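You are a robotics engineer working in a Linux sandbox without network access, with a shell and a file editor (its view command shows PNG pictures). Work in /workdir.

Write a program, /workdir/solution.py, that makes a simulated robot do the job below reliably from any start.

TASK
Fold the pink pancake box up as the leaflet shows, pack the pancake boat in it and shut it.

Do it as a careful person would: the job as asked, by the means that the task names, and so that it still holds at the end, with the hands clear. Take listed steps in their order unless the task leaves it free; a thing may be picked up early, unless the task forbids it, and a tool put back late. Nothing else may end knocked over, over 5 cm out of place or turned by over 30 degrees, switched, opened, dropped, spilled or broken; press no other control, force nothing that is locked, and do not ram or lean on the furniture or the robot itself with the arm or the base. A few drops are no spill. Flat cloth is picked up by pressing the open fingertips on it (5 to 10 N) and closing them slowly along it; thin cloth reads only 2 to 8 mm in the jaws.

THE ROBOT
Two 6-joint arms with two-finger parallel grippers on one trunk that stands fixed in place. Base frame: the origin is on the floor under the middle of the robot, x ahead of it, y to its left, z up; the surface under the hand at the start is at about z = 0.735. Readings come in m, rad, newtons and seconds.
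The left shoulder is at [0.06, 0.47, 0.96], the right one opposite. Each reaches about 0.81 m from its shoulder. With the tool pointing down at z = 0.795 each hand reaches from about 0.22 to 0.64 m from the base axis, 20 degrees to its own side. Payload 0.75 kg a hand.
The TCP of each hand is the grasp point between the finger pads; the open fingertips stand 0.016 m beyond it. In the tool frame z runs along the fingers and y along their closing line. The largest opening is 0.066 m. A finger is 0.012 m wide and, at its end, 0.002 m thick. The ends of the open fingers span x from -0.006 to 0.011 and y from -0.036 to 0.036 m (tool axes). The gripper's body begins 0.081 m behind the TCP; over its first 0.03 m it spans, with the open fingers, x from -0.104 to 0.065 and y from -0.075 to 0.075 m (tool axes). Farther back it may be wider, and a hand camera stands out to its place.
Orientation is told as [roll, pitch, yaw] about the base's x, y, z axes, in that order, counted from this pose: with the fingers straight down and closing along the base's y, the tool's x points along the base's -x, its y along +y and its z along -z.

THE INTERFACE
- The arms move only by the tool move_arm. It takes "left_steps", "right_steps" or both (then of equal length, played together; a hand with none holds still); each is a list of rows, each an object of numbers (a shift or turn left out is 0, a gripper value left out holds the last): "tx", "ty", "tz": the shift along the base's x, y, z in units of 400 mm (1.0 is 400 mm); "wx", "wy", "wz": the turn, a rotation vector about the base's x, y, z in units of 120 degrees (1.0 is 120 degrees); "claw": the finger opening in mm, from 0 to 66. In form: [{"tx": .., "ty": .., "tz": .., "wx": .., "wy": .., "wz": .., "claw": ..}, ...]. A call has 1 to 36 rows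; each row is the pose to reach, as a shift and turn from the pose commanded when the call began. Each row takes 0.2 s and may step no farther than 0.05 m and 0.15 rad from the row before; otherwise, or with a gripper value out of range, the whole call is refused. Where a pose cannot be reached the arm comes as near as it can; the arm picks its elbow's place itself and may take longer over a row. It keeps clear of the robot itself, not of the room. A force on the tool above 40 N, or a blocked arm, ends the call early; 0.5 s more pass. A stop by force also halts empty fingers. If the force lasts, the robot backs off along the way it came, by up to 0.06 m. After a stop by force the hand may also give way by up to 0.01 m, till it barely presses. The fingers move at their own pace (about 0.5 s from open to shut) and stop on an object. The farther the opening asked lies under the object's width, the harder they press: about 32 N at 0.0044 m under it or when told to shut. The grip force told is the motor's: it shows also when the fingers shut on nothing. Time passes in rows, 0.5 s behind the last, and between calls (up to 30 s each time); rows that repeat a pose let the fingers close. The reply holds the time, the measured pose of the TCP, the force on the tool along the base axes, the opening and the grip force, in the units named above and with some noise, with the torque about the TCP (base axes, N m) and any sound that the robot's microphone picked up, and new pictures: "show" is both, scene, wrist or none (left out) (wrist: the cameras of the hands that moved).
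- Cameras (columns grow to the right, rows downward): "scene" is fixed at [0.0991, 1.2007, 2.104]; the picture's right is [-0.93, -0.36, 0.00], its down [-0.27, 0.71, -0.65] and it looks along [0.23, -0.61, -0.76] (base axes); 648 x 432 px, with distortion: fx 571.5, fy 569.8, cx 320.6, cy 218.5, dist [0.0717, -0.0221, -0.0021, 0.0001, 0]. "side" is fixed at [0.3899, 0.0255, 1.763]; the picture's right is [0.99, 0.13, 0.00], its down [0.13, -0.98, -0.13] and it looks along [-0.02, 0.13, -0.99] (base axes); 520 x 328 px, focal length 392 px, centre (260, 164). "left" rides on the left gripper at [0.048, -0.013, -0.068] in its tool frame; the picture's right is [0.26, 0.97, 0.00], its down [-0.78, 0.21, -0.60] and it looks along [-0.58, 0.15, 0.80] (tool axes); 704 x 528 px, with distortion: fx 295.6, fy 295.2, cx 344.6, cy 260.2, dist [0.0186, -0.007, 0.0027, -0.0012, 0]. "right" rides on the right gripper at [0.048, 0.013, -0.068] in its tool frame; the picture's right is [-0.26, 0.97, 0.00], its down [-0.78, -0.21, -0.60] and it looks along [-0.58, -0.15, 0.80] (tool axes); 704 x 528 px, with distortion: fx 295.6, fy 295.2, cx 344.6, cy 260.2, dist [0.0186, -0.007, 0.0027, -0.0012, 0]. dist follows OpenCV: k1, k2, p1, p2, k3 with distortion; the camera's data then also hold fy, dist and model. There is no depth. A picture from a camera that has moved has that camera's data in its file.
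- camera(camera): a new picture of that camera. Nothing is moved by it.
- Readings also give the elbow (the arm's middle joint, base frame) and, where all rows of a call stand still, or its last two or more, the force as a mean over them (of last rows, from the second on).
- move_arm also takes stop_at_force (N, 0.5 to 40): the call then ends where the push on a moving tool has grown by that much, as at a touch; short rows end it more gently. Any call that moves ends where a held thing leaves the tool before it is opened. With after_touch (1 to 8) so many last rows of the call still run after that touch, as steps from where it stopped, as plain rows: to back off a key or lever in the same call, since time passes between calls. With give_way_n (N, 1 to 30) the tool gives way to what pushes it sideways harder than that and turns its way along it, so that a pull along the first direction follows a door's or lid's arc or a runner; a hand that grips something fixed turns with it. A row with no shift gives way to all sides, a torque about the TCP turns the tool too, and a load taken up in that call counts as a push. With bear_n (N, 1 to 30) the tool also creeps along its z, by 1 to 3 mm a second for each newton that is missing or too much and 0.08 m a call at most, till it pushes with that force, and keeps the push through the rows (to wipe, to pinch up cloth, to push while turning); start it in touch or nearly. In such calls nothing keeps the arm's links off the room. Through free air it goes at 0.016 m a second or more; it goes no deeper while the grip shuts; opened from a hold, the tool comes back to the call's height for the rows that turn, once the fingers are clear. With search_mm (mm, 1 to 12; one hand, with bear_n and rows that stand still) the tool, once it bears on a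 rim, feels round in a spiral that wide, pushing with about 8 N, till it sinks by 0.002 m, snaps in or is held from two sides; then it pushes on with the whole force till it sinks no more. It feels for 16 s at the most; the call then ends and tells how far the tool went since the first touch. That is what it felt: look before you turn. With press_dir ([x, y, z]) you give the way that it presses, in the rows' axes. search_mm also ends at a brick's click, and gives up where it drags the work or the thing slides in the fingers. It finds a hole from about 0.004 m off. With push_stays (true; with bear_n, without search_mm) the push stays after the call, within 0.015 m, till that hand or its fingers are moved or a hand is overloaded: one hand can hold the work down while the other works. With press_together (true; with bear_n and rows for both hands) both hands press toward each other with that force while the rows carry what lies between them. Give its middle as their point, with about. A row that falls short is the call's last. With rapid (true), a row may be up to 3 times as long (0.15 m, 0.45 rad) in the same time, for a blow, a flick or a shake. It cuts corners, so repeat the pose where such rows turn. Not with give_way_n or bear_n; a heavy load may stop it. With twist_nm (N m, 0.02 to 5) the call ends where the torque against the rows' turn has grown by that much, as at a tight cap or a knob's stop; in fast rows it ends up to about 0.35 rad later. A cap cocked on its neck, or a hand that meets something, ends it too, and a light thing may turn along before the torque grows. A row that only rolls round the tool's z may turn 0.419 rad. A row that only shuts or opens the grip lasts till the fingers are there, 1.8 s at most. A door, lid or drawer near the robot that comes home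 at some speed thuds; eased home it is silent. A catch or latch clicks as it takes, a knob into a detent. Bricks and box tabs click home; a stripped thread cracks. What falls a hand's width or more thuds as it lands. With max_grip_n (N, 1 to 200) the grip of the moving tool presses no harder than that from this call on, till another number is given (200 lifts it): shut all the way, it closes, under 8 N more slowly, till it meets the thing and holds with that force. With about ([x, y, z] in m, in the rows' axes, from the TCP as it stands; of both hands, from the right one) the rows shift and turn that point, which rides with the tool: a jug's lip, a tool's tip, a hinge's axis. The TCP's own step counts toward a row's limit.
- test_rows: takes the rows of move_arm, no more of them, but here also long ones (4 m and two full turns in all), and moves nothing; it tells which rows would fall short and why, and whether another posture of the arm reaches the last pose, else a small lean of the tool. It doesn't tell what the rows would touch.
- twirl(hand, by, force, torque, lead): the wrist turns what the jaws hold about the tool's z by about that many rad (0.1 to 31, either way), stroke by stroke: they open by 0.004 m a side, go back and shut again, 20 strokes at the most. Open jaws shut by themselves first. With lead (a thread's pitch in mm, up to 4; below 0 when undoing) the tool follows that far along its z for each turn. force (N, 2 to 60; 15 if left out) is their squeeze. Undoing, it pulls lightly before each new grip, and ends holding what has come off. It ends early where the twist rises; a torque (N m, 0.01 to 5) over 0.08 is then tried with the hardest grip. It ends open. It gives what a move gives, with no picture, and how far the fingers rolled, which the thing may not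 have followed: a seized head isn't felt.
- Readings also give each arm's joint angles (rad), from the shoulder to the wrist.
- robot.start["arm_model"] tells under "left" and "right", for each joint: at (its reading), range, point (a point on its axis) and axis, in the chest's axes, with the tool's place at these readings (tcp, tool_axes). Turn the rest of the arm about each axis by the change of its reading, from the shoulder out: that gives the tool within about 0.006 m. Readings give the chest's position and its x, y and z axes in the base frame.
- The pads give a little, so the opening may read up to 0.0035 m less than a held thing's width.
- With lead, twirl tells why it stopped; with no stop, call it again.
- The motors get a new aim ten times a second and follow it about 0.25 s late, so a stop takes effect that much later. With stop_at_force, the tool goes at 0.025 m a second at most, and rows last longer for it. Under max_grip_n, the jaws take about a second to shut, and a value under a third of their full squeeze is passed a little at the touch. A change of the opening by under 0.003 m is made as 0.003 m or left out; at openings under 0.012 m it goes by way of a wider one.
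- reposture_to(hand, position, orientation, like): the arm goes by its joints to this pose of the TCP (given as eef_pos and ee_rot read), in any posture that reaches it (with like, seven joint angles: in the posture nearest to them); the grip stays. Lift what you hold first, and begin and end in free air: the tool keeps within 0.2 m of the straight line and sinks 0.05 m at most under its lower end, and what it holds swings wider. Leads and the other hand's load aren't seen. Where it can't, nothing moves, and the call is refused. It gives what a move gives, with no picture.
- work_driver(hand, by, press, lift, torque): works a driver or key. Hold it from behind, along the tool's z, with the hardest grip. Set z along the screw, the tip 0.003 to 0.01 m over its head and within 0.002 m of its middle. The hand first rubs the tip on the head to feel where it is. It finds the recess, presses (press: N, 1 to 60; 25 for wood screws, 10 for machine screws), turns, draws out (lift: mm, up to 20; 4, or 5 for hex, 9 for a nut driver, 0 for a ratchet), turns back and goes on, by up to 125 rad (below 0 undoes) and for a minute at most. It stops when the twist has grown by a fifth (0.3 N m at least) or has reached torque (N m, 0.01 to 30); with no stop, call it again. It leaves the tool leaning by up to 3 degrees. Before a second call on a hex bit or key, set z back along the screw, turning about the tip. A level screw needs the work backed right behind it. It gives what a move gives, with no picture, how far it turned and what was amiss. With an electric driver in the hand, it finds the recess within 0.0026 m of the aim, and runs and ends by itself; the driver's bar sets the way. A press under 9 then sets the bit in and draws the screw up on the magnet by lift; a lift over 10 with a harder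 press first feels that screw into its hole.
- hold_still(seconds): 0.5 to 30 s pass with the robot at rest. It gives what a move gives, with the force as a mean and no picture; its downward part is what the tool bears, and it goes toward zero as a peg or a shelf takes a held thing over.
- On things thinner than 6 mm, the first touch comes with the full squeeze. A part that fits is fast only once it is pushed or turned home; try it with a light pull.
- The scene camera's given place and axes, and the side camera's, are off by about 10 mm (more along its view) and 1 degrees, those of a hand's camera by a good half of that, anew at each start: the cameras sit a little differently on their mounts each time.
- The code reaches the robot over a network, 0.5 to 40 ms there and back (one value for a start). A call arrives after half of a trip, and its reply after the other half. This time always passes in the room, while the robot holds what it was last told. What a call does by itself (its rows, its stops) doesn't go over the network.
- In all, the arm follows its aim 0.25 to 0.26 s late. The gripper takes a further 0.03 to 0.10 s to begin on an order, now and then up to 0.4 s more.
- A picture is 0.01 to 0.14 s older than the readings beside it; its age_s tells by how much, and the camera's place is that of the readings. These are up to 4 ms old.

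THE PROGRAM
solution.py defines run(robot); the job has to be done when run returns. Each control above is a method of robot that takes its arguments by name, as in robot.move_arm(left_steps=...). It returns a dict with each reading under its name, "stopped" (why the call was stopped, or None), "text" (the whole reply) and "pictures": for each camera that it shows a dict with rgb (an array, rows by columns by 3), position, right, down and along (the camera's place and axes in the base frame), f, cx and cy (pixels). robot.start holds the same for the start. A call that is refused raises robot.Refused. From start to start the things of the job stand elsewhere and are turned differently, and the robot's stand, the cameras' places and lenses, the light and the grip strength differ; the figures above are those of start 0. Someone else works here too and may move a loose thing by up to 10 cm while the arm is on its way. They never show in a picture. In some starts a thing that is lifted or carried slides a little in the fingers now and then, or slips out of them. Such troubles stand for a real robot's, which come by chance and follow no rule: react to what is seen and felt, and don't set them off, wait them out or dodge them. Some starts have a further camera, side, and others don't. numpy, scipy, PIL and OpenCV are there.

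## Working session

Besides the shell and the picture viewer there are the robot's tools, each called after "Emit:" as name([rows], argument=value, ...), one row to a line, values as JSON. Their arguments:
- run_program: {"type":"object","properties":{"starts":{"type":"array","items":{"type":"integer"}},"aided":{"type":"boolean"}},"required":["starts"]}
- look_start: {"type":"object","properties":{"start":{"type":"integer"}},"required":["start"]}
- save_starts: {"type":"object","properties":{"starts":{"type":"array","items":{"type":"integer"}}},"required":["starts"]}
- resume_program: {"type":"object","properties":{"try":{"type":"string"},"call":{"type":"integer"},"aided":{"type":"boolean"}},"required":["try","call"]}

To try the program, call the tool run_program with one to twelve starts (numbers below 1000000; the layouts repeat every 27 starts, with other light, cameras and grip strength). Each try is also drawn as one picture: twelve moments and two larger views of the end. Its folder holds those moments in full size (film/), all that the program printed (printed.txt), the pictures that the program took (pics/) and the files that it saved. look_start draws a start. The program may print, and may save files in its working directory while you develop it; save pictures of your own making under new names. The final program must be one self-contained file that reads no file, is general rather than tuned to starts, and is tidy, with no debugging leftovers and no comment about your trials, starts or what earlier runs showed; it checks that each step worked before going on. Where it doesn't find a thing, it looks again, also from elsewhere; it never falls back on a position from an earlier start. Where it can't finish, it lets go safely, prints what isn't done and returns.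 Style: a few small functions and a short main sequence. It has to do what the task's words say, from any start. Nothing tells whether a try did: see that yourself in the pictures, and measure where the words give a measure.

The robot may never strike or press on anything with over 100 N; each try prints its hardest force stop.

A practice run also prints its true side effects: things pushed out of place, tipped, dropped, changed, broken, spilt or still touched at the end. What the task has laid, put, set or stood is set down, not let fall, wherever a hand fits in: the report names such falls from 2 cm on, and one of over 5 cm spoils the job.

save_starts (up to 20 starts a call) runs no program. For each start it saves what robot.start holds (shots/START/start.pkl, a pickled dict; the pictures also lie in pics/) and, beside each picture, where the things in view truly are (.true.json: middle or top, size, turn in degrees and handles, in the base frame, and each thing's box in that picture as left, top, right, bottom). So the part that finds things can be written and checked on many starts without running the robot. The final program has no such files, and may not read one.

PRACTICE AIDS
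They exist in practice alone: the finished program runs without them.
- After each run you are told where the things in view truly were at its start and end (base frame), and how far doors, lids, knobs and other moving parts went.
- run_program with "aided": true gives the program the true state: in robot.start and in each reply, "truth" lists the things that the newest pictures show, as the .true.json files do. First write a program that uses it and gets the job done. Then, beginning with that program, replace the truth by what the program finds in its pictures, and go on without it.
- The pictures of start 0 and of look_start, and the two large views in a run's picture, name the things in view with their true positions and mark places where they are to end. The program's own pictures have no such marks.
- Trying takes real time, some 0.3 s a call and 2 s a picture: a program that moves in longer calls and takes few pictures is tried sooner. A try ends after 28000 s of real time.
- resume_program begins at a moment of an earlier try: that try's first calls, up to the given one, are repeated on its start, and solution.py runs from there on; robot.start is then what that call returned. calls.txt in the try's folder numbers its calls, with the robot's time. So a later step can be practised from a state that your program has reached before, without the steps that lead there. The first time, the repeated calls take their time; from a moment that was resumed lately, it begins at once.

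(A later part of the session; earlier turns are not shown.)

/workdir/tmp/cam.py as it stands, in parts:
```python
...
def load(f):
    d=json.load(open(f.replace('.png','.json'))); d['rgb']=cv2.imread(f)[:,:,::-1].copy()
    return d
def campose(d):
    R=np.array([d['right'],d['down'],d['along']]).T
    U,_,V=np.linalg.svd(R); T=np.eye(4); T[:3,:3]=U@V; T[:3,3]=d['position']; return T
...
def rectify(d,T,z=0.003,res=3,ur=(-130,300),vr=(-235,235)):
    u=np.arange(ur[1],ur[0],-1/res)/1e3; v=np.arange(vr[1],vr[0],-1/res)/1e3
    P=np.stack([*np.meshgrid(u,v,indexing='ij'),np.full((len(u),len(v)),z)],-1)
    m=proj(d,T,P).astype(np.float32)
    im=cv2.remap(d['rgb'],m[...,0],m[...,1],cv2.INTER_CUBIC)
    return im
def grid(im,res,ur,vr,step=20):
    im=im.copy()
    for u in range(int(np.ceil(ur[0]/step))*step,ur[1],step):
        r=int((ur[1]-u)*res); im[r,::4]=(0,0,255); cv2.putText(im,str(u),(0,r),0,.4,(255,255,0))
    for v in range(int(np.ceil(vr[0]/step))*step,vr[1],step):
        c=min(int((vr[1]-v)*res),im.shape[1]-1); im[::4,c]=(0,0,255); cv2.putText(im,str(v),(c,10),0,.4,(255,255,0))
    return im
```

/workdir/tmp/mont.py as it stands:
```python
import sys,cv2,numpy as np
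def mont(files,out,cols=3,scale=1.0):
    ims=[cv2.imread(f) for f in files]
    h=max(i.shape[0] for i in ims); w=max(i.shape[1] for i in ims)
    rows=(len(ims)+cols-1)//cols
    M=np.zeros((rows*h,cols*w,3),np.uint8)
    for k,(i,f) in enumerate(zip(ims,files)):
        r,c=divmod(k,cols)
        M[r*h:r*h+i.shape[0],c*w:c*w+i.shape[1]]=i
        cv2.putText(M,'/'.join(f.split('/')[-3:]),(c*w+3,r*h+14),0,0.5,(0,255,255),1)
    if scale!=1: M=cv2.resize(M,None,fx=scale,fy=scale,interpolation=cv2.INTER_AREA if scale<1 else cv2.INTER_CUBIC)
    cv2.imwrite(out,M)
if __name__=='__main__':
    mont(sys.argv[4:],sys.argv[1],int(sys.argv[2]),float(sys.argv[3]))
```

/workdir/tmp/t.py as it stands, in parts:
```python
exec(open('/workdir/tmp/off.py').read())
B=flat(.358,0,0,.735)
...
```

View /workdir/runs/043_start10/film.png

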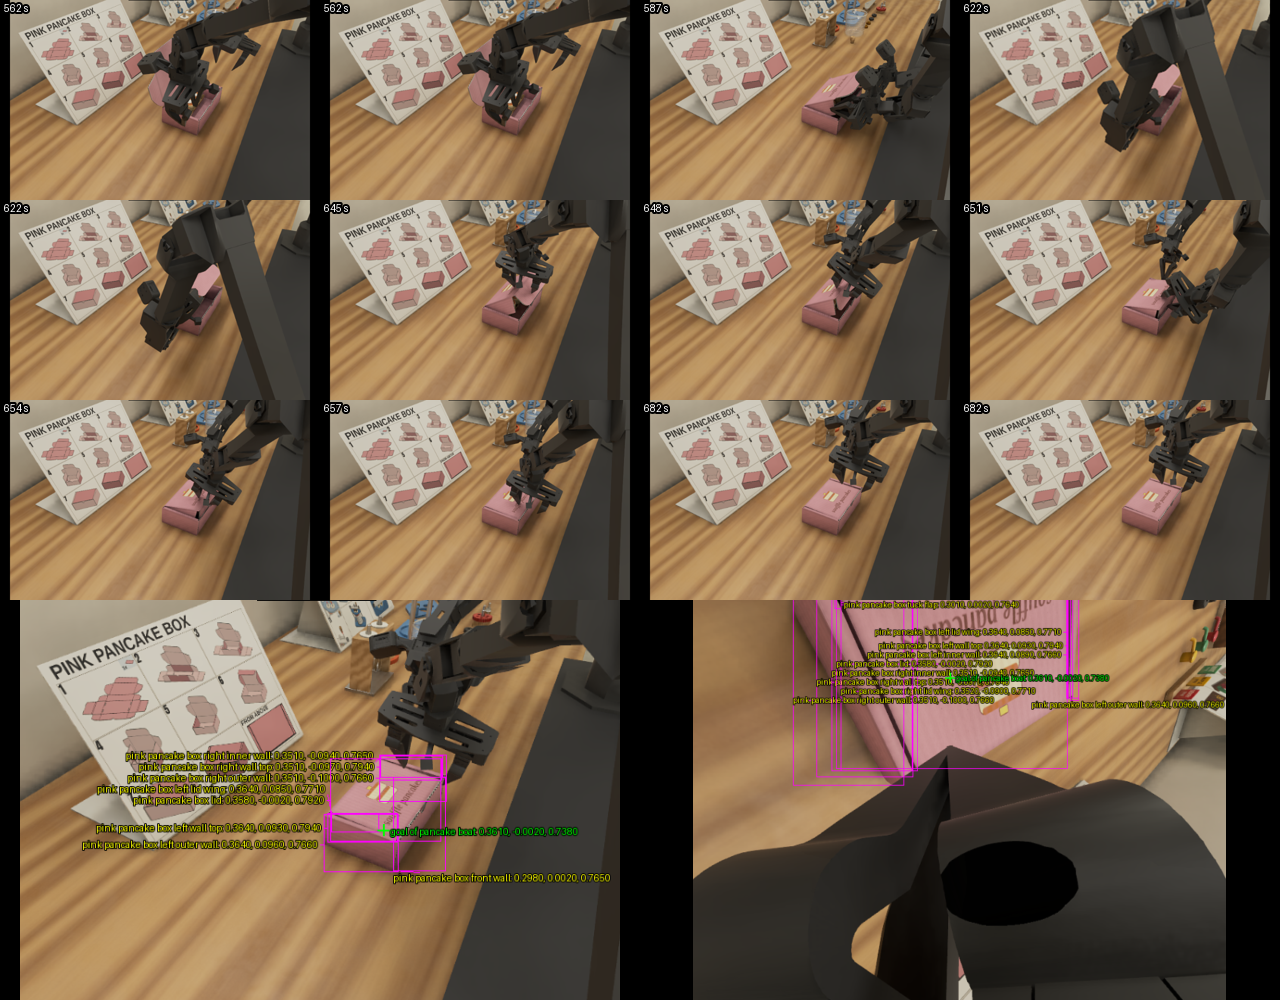

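```bash
cd /workdir; cat tmp/cam.py | head -40; python3 - <<'E'
import json,glob,collections
names=collections.Counter()
for s in (0,21,13,2):
    T={}
    for f in glob.glob(f'/workdir/shots/{s}/pics/*.true.json'):
        for t in json.load(open(f))['things']: T[t['name']]=t
    print(s,[(n,t.get('centre')) for n,t in T.items() if not n.startswith('pink')])
E
```

```text
import json,cv2,numpy as np
from scipy.spatial.transform import Rotation as Rot
def load(f):
    d=json.load(open(f.replace('.png','.json'))); d['rgb']=cv2.imread(f)[:,:,::-1].copy()
    return d
def campose(d):
    R=np.array([d['right'],d['down'],d['along']]).T
    U,_,V=np.linalg.svd(R); T=np.eye(4); T[:3,:3]=U@V; T[:3,3]=d['position']; return T
def proj(d,T,P):
    Q=(np.asarray(P,float)-T[:3,3])@T[:3,:3]
    x,y=Q[...,0]/Q[...,2],Q[...,1]/Q[...,2]
    k1,k2,p1,p2,k3=d.get('dist',[0]*5)
    r2=x*x+y*y; g=1+k1*r2+k2*r2*r2+k3*r2**3
    xd=x*g+2*p1*x*y+p2*(r2+2*x*x); yd=y*g+p1*(r2+2*y*y)+2*p2*x*y
    return np.stack([d['f']*xd+d['cx'],d.get('fy',d['f'])*yd+d['cy']],-1)
def rectify(d,T,z=0.003,res=3,ur=(-130,300),vr=(-235,235)):
    u=np.arange(ur[1],ur[0],-1/res)/1e3; v=np.arange(vr[1],vr[0],-1/res)/1e3
    P=np.stack([*np.meshgrid(u,v,indexing='ij'),np.full((len(u),len(v)),z)],-1)
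    m=proj(d,T,P).astype(np.float32)
    im=cv2.remap(d['rgb'],m[...,0],m[...,1],cv2.INTER_CUBIC)
    return im
def grid(im,res,ur,vr,step=20):
    im=im.copy()
    for u in range(int(np.ceil(ur[0]/step))*step,ur[1],step):
        r=int((ur[1]-u)*res); im[r,::4]=(0,0,255); cv2.putText(im,str(u),(0,r),0,.4,(255,255,0))
    for v in range(int(np.ceil(vr[0]/step))*step,vr[1],step):
        c=min(int((vr[1]-v)*res),im.shape[1]-1); im[::4,c]=(0,0,255); cv2.putText(im,str(v),(c,10),0,.4,(255,255,0))
    return im
0 [('pancake boat', [0.503, -0.078, 0.753])]
21 [('pancake boat', [0.574, -0.039, 0.753]), ('beater jar', [0.585, -0.495, 0.791]), ('wooden crank knob', [0.56, -0.39, 0.753]), ('beater whisk', [0.685, -0.379, 0.819])]
13 [('pancake boat', [0.494, -0.076, 0.753])]
2 [('pancake boat', [0.555, -0.137, 0.753])]
```

```bash
cd /workdir; cat > tmp/top.py <<'E'
import sys; sys.path.insert(0,'/workdir/tmp')
from cam import *
out=[]
for s in map(int,sys.argv[2:]):
    d=load(f'/workdir/shots/{s}/pics/000_{sys.argv[1]}.png')
    ur,vr,res=(100,850),(-600,500),0.4
    im=rectify(d,campose(d),0.737,res,ur,vr)
    im=grid(im,res,ur,vr,100); cv2.putText(im,str(s),(380,280),0,1,(255,255,255),2); out.append(im)
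while len(out)%3: out.append(out[0]*0)
cv2.imwrite('/workdir/tmp/a.png',np.vstack([np.hstack(out[i:i+3]) for i in range(0,len(out),3)])[:,:,::-1])
E
python3 tmp/top.py side 21 0 5 13 19 2 26 18 4 3 6 11
```

```text
Traceback (most recent call last):
  File "/workdir/tmp/top.py", line 8, in <module>
    im=grid(im,res,ur,vr,100); cv2.putText(im,str(s),(380,280),0,1,(255,255,255),2); out.append(im)
  File "/workdir/tmp/cam.py", line 25, in grid
    r=int((ur[1]-u)*res); im[r,::4]=(0,0,255); cv2.putText(im,str(u),(0,r),0,.4,(255,255,0))
                          ~~^^^^^^^
IndexError: index 300 is out of bounds for axis 0 with size 300
```

View /workdir/tmp/a.png

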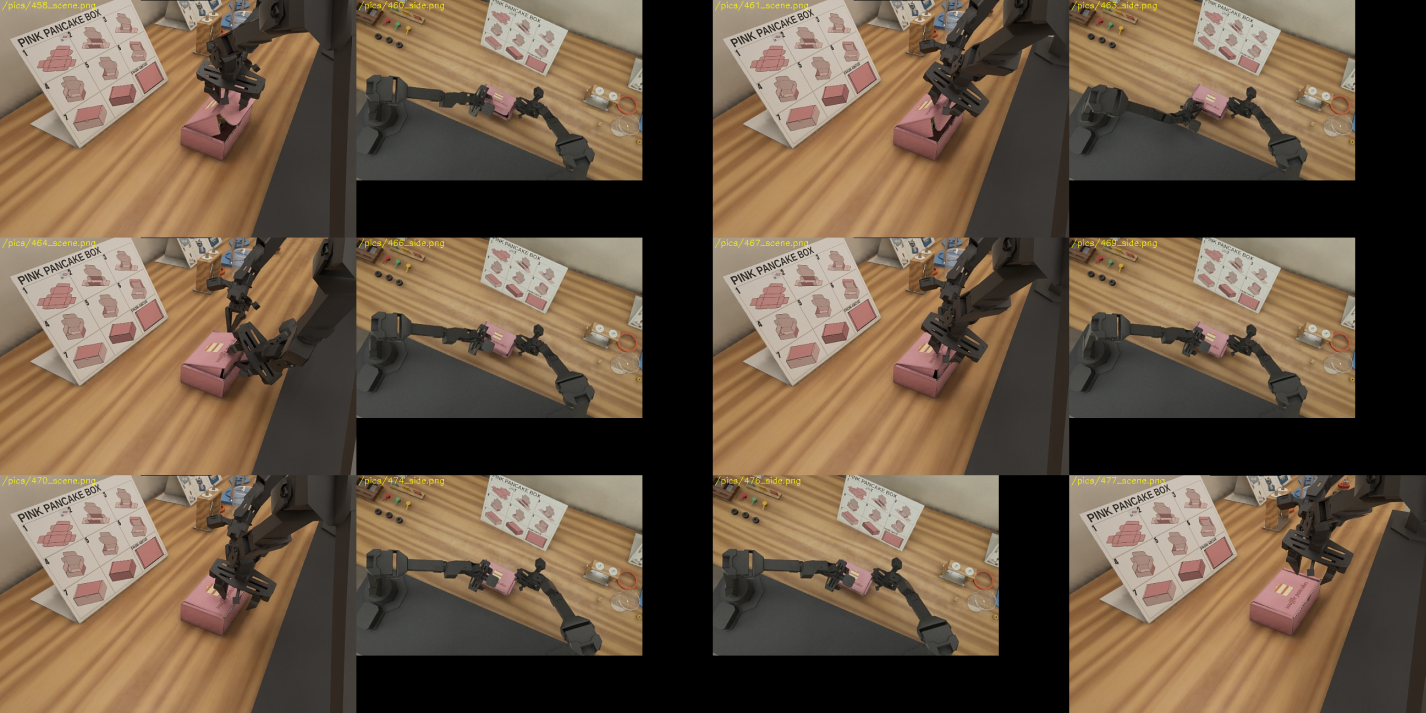

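```bash
cd /workdir; sed -i 's/(100,850),(-600,500)/(90,840),(-610,490)/' tmp/top.py; python3 tmp/top.py side 21 0 5 13 19 2 26 18 4 3 6 11
```

```text
(no output)
```

View /workdir/tmp/a.png

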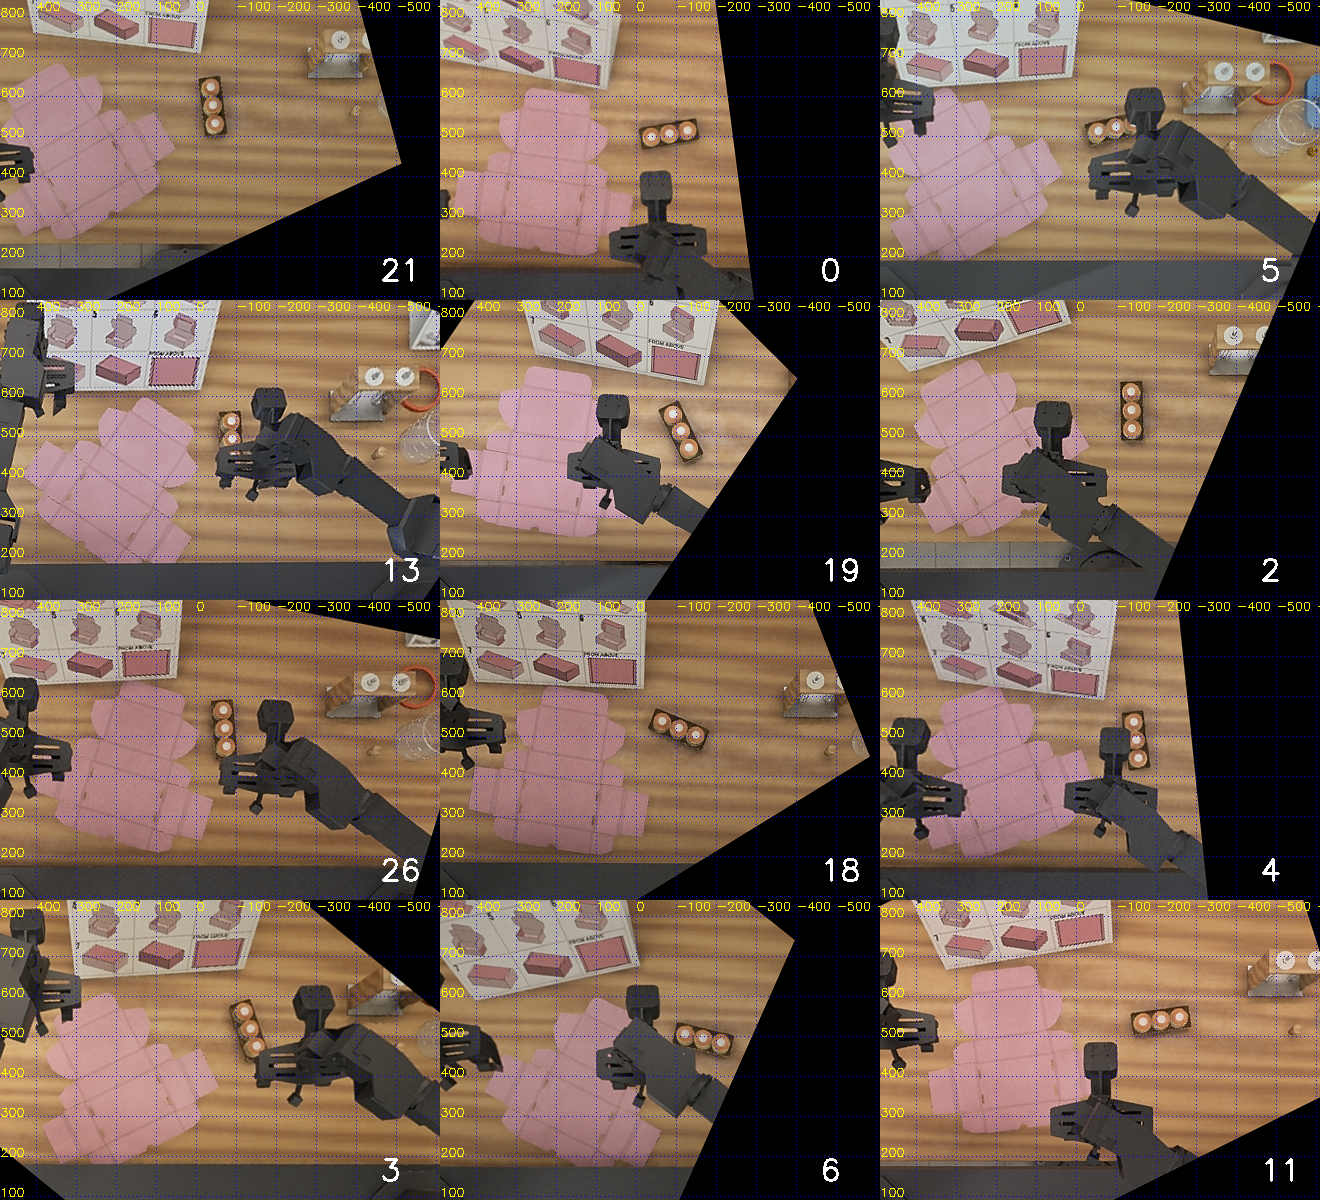

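```bash
cd /workdir
ls runs/039_start10/pics | grep -E "right|left" | grep png | tr '\n' ' '; python3 tmp/mont.py tmp/a.png 4 0.5 $(ls runs/039_start10/pics/*right.png | tail -4) $(for s in 1 3 5 7 12 14 17 21; do echo shots/$s/pics/000_right.png; done)
```

```text
349_right.png 384_right.png 386_right.png 392_right.png 398_right.png 
```

View /workdir/tmp/a.png

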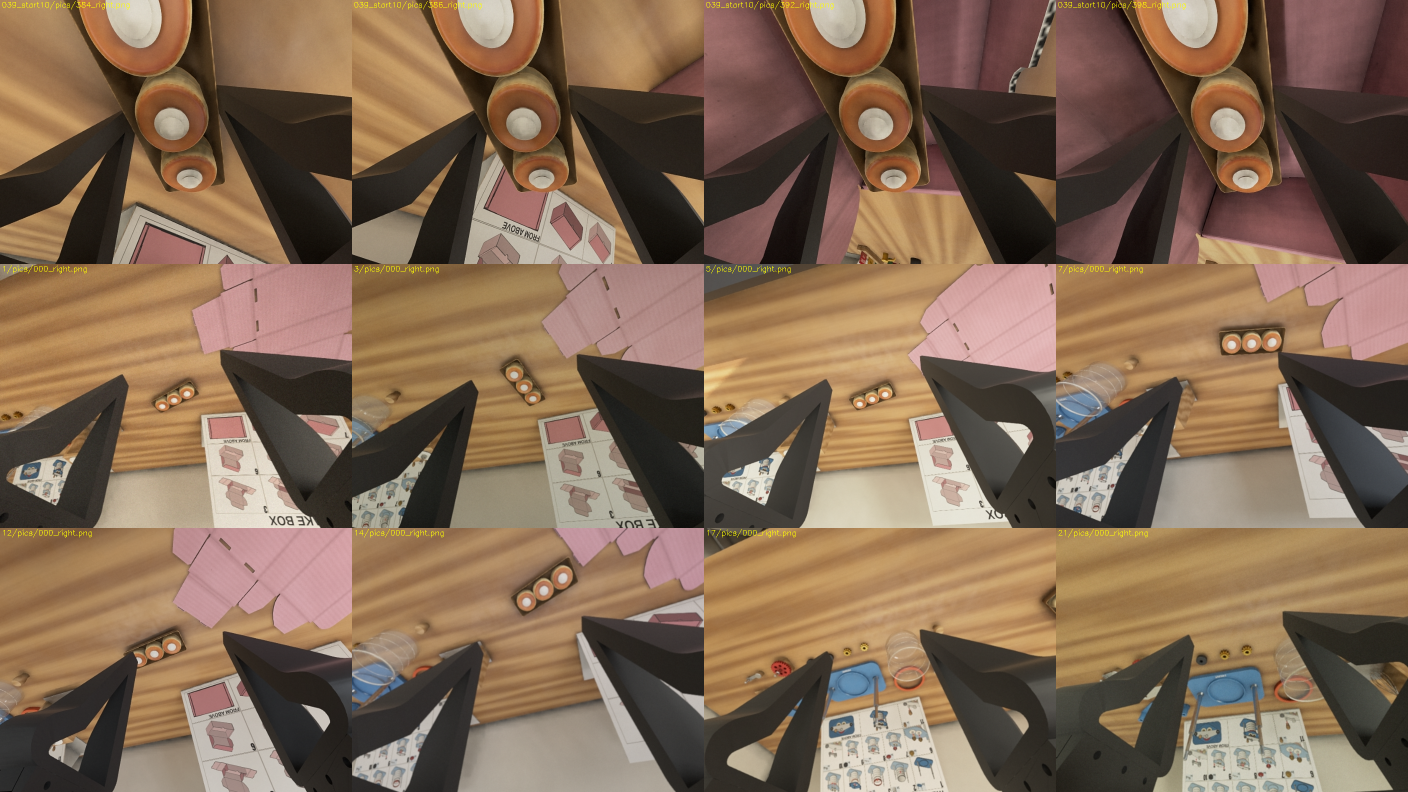

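```bash
cd /workdir && ls && wc -l src/* && cat src/core.py
```

```text
__pycache__
keep
lg.sh
lp.sh
mk.sh
pics
runs
shots
solution.py
src
start0
tmp
  260 src/core.py
   75 src/dev.py
    9 src/drag.py
   11 src/exp.py
  235 src/fold.py
  137 src/lid.py
  152 src/vision.py
  879 total
import cv2
import numpy as np
from scipy.ndimage import map_coordinates
from scipy.optimize import least_squares
from scipy.spatial.transform import Rotation

MM = 1e-3
DOWN = np.diag([-1.0, 1.0, -1.0])
TIP = np.array([3.4, 0.0, 16.0]) * MM
JOINTS = [0, 1, 3, 4, 5, 6]
SLACK = np.array([1, 1.2, 1.5, 4, 3, 6]) * MM
DROOP = np.array([0, -14.7, -8.7, 0, 0, 0]) * MM
DEAD_BAND = np.array([3.1, 11.8, 8.2, 2.2, 3, 2.8]) * MM
STIFFNESS = np.array([70, 240, 230, 30, 100, 10])


class Unfinished(Exception):
    """A step cannot be done."""


# ---------------------------------------------------------------- geometry

def rotation(vec):
    return cv2.Rodrigues(np.asarray(vec, float))[0]


def rotvec(R):
    return Rotation.from_matrix(R).as_rotvec()


def frame(R=np.eye(3), p=(0, 0, 0)):
    T = np.eye(4)
    T[:3, :3], T[:3, 3] = R, p
    return T


def twist(x):
    return frame(rotation(x[:3]), x[3:6])


def hinge(axis, point, angle):
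    R = rotation(np.multiply(axis, angle))
    return frame(R, point - R @ point)


def flat(x, y, yaw, z=0.0):
    return frame(rotation([0, 0, yaw]), [x, y, z])


def apply(T, points):
    return np.asarray(points) @ T[:3, :3].T + T[:3, 3]


def unit(v):
    return v / np.linalg.norm(v, axis=-1, keepdims=True)


def gap(A, B):
    """Shift and turn that lead from pose A to pose B."""
    return B[:3, 3] - A[:3, 3], rotvec(B[:3, :3] @ A[:3, :3].T)


inv = np.linalg.inv


# ---------------------------------------------------------------- arms

class Arm:
    """One arm. Poses are those of the point between the fingertips."""

    def __init__(self, name, start):
        model = start["arm_model"][name]
        chest = np.array(start["chest position"])
        self.name, self.side = name, 1 if name == "left" else -1
        self.axes = unit(np.array(model["axis"])[JOINTS])
        self.points = np.array(model["point"])[JOINTS] + chest
        self.limits = np.array(model["range"])[JOINTS]
        self.q0 = np.array(model["at"])[JOINTS]
        R = Rotation.from_matrix(np.transpose(model["tool_axes"])).as_matrix()
        self.tip0 = frame(R, model["tcp"] + chest + R @ TIP)
        self.base, self.zero = np.eye(4), np.zeros(6)
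        self.read(start)
        self.mount = inv(self.chain(self.q)[0]) @ camera_pose(start["pictures"][name])
        self.aim = self.q.copy()
        self.way, self.trim, self.push = np.zeros(6), np.zeros(6), np.zeros(3)
        self.goal, self.claw = self.pose(), 66.0

    def chain(self, q):
        T, axes, points = np.eye(4), [], []
        for axis, point, angle in zip(self.axes, self.points, q - self.q0):
            axes.append(T[:3, :3] @ axis)
            points.append(apply(T, point))
            T = T @ hinge(axis, point, angle)
        T = T @ self.tip0
        return T, np.hstack([np.cross(axes, T[:3, 3] - points), axes]).T

    def solve(self, goal, q):
        for _ in range(40):
            T, J = self.chain(q)
            miss = np.concatenate(gap(T, goal))
            if np.abs(miss).max() < 1e-5:
                return q
            step = np.linalg.solve(J.T @ J + 1e-6 * np.eye(6), J.T @ miss)
            q = q + step / max(1, np.abs(step).max() / 0.3)
        return None

    def read(self, reply):
        R = Rotation.from_euler("xyz", reply[self.name + "_ee_rot"]).as_matrix() @ DOWN
        q = np.array(reply[self.name + "_joint angles"])[JOINTS]
        exact = self.solve(frame(R, reply[self.name + "_eef_pos"] + R @ TIP), q)
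        self.q = q if exact is None else exact
        self.width = reply[self.name + "_width"]
        self.force = np.array(reply[self.name + "_wrist_force"])

    def pose(self, q=None):
        return self.base @ self.chain((self.q if q is None else q) + self.zero)[0]

    def joints(self, goal, near):
        q = self.solve(inv(self.base) @ goal, near + self.zero)
        if q is None or np.any(q - self.zero < self.limits[:, 0] + 0.03) or np.any(q - self.zero > self.limits[:, 1] - 0.03):
            raise Unfinished(f"the {self.name} hand cannot reach {goal[:3, 3].round(3)}")
        return q - self.zero

    def lag(self, q):
        """How far the aim must lead the sticky, soft joints to hold them at q with the wanted push."""
        T, J = self.chain(q)
        lever = J[2] + np.cross(J[3:].T, -0.16 * T[:3, 2])[:, 2]
        load = np.array([1, lever[1] / -0.4, lever[2] / -0.265, 1, 1, 1])
        return load * (DROOP + DEAD_BAND * self.way) + J[:3].T @ self.push / STIFFNESS

    def lead(self, path):
        """Joint aims and openings that follow a path of (pose, push, claw)."""
        last = q = self.joints(self.goal, self.q) if self.push.any() else self.q
        aims = []
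        for self.goal, self.push, self.claw in path:
            wanted = self.joints(self.goal, last)
            moving = np.abs(wanted - q) > SLACK
            self.way = np.where(moving, np.sign(wanted - q), self.way)
            self.trim = self.trim * np.exp(-np.abs(wanted - last) / 0.1)
            q, last = np.where(moving, wanted, q), wanted
            aims.append((wanted + self.lag(wanted) + self.trim, self.claw))
        return aims

    def learn(self, before):
        """Trim the aims by how far the joints really trail them."""
        surprise = self.aim - self.q - self.lag(self.q) - self.trim
        telling = ((self.q - before) * self.way > MM) | (surprise * self.way > 0)
        self.trim = np.clip(self.trim + 0.8 * surprise * telling, -0.015, 0.015)

    def rows(self, aims):
        tcp = frame(p=-TIP)
        first, rows = self.chain(self.aim)[0] @ tcp, []
        for aim, claw in aims:
            shift, turn = gap(first, self.chain(aim)[0] @ tcp)
            values = np.r_[shift / 0.4, turn / np.radians(120), claw]
            rows.append(dict(zip(("tx", "ty", "tz", "wx", "wy", "wz", "claw"), values.tolist())))
        return rows


def blend(A, B, k):
    shift, turn = gap(A, B)
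    return frame(rotation(turn * k) @ A[:3, :3], A[:3, 3] + shift * k)


def at(pose, push=(0, 0, 0), claw=None):
    """A waypoint: the pose, the force to push with there, and the opening in mm (as before if left out)."""
    return pose if isinstance(pose, tuple) else (pose, np.array(push, float), claw)


def trace(arm, waypoints, speed):
    """Rows through waypoints, at most `speed` mm apart and easing into the last."""
    path = [(arm.goal, arm.push, arm.claw)]
    for n, point in enumerate(waypoints, 1 - len(waypoints)):
        (A, a, c), (B, b, d) = path[-1], at(point)
        d = c if d is None else d
        shift, turn = map(np.linalg.norm, gap(A, B))
        count = int(np.ceil(max(shift / MM / speed, turn / min(0.1, 0.012 * speed), np.linalg.norm(b - a) / 4, abs(d - c) / 20, 1e-6)))
        steps = np.arange(1.0, count + 1)
        if n == 0 and shift / count > 6 * MM:
            steps = np.r_[steps[:-1], count - 0.4, count - 0.12, count]
        path += [(blend(A, B, k), a + (b - a) * k, c + (d - c) * k) for k in steps / count]
    return path[1:]


class Rig:
    """Both arms and their cameras."""

    def __init__(self, robot):
        self.robot, self.reply = robot, robot.start
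        self.arms = self.left, self.right = Arm("left", robot.start), Arm("right", robot.start)

    def other(self, arm):
        return self.right if arm is self.left else self.left

    def sync(self, arm, q):
        """Go to joint angles by an absolute order, from which later shifts are counted."""
        tcp = arm.chain(q)[0] @ frame(p=-TIP)
        self.reply = self.robot.reposture_to(hand=arm.name, position=tcp[:3, 3].tolist(), like=np.insert(q, 2, 0).tolist(),
                                             orientation=Rotation.from_matrix(tcp[:3, :3] @ DOWN).as_euler("xyz").tolist())
        arm.read(self.reply)
        arm.aim, arm.goal, arm.way, arm.push = q.copy(), arm.pose(), np.zeros(6), np.zeros(3)

    def play(self, aims, **options):
        """Send joint aims, 36 rows a call."""
        count = max(len(a) for a in aims.values())
        for k in range(0, count, 36):
            rows = range(k, min(k + 36, count))
            part = {arm: [a[min(i, len(a) - 1)] for i in rows] for arm, a in aims.items()}
            steps = {arm.name + "_steps": arm.rows(a) for arm, a in part.items()}
            self.reply = self.robot.move_arm(**steps, **options)
            for arm in self.arms:
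                arm.read(self.reply)
            for arm, a in part.items():
                arm.aim = a[-1][0]
            if self.reply["stopped"] or any("out of reach" in key for key in self.reply):
                say('STOPPED',self.reply["stopped"],[v for k,v in self.reply.items() if "out of reach" in k])
                for arm in part:
                    self.sync(arm, arm.q + DROOP)
                return False
        return True

    def move(self, paths, speed=25, free=True, **options):
        """Lead hands through waypoints, at most `speed` mm a row."""
        aims = {arm: arm.lead(trace(arm, waypoints, speed)) for arm, waypoints in paths.items()}
        before = {arm: arm.q for arm in paths}
        done = self.play(aims, **options)
        for arm in paths:
            if done and free and not arm.push.any():
                arm.learn(before[arm])
        return done

    def settle(self, arms, tolerance=1.2, tries=3):
        """Creep until the fingertips are where they should be."""
        for _ in range(tries):
            off = [arm for arm in arms if np.linalg.norm(gap(arm.pose(), arm.goal)[0]) > tolerance * MM]
            if not off:
                return
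            self.move({arm: [arm.goal] for arm in off})

    def grip(self, arm, claw, **options):
        arm.claw = claw
        return self.play({arm: [(arm.aim, claw)] * 3}, **options)

    def look(self, camera):
        self.reply_look = self.robot.camera(camera=camera)
        return self.reply_look["pictures"][camera]


def hand(u, v, z, spin=0, lean=0, toward=0):
    """Fingertip pose from mm and degrees: the wrist leans toward the heading `toward`."""
    a, b = np.radians(toward), np.radians(lean)
    R = rotation([-np.sin(a) * b, np.cos(a) * b, 0]) @ rotation([0, 0, np.radians(spin)]) @ DOWN
    return frame(R, np.array([u, v, z]) * MM)


def finger(pose, side, claw):
    """Hand pose that puts the inner edge of one fingertip (side +1 or -1 along the tool's y) at `pose`."""
    return pose @ frame(p=[0, -side * claw / 2 * MM, 0])
```

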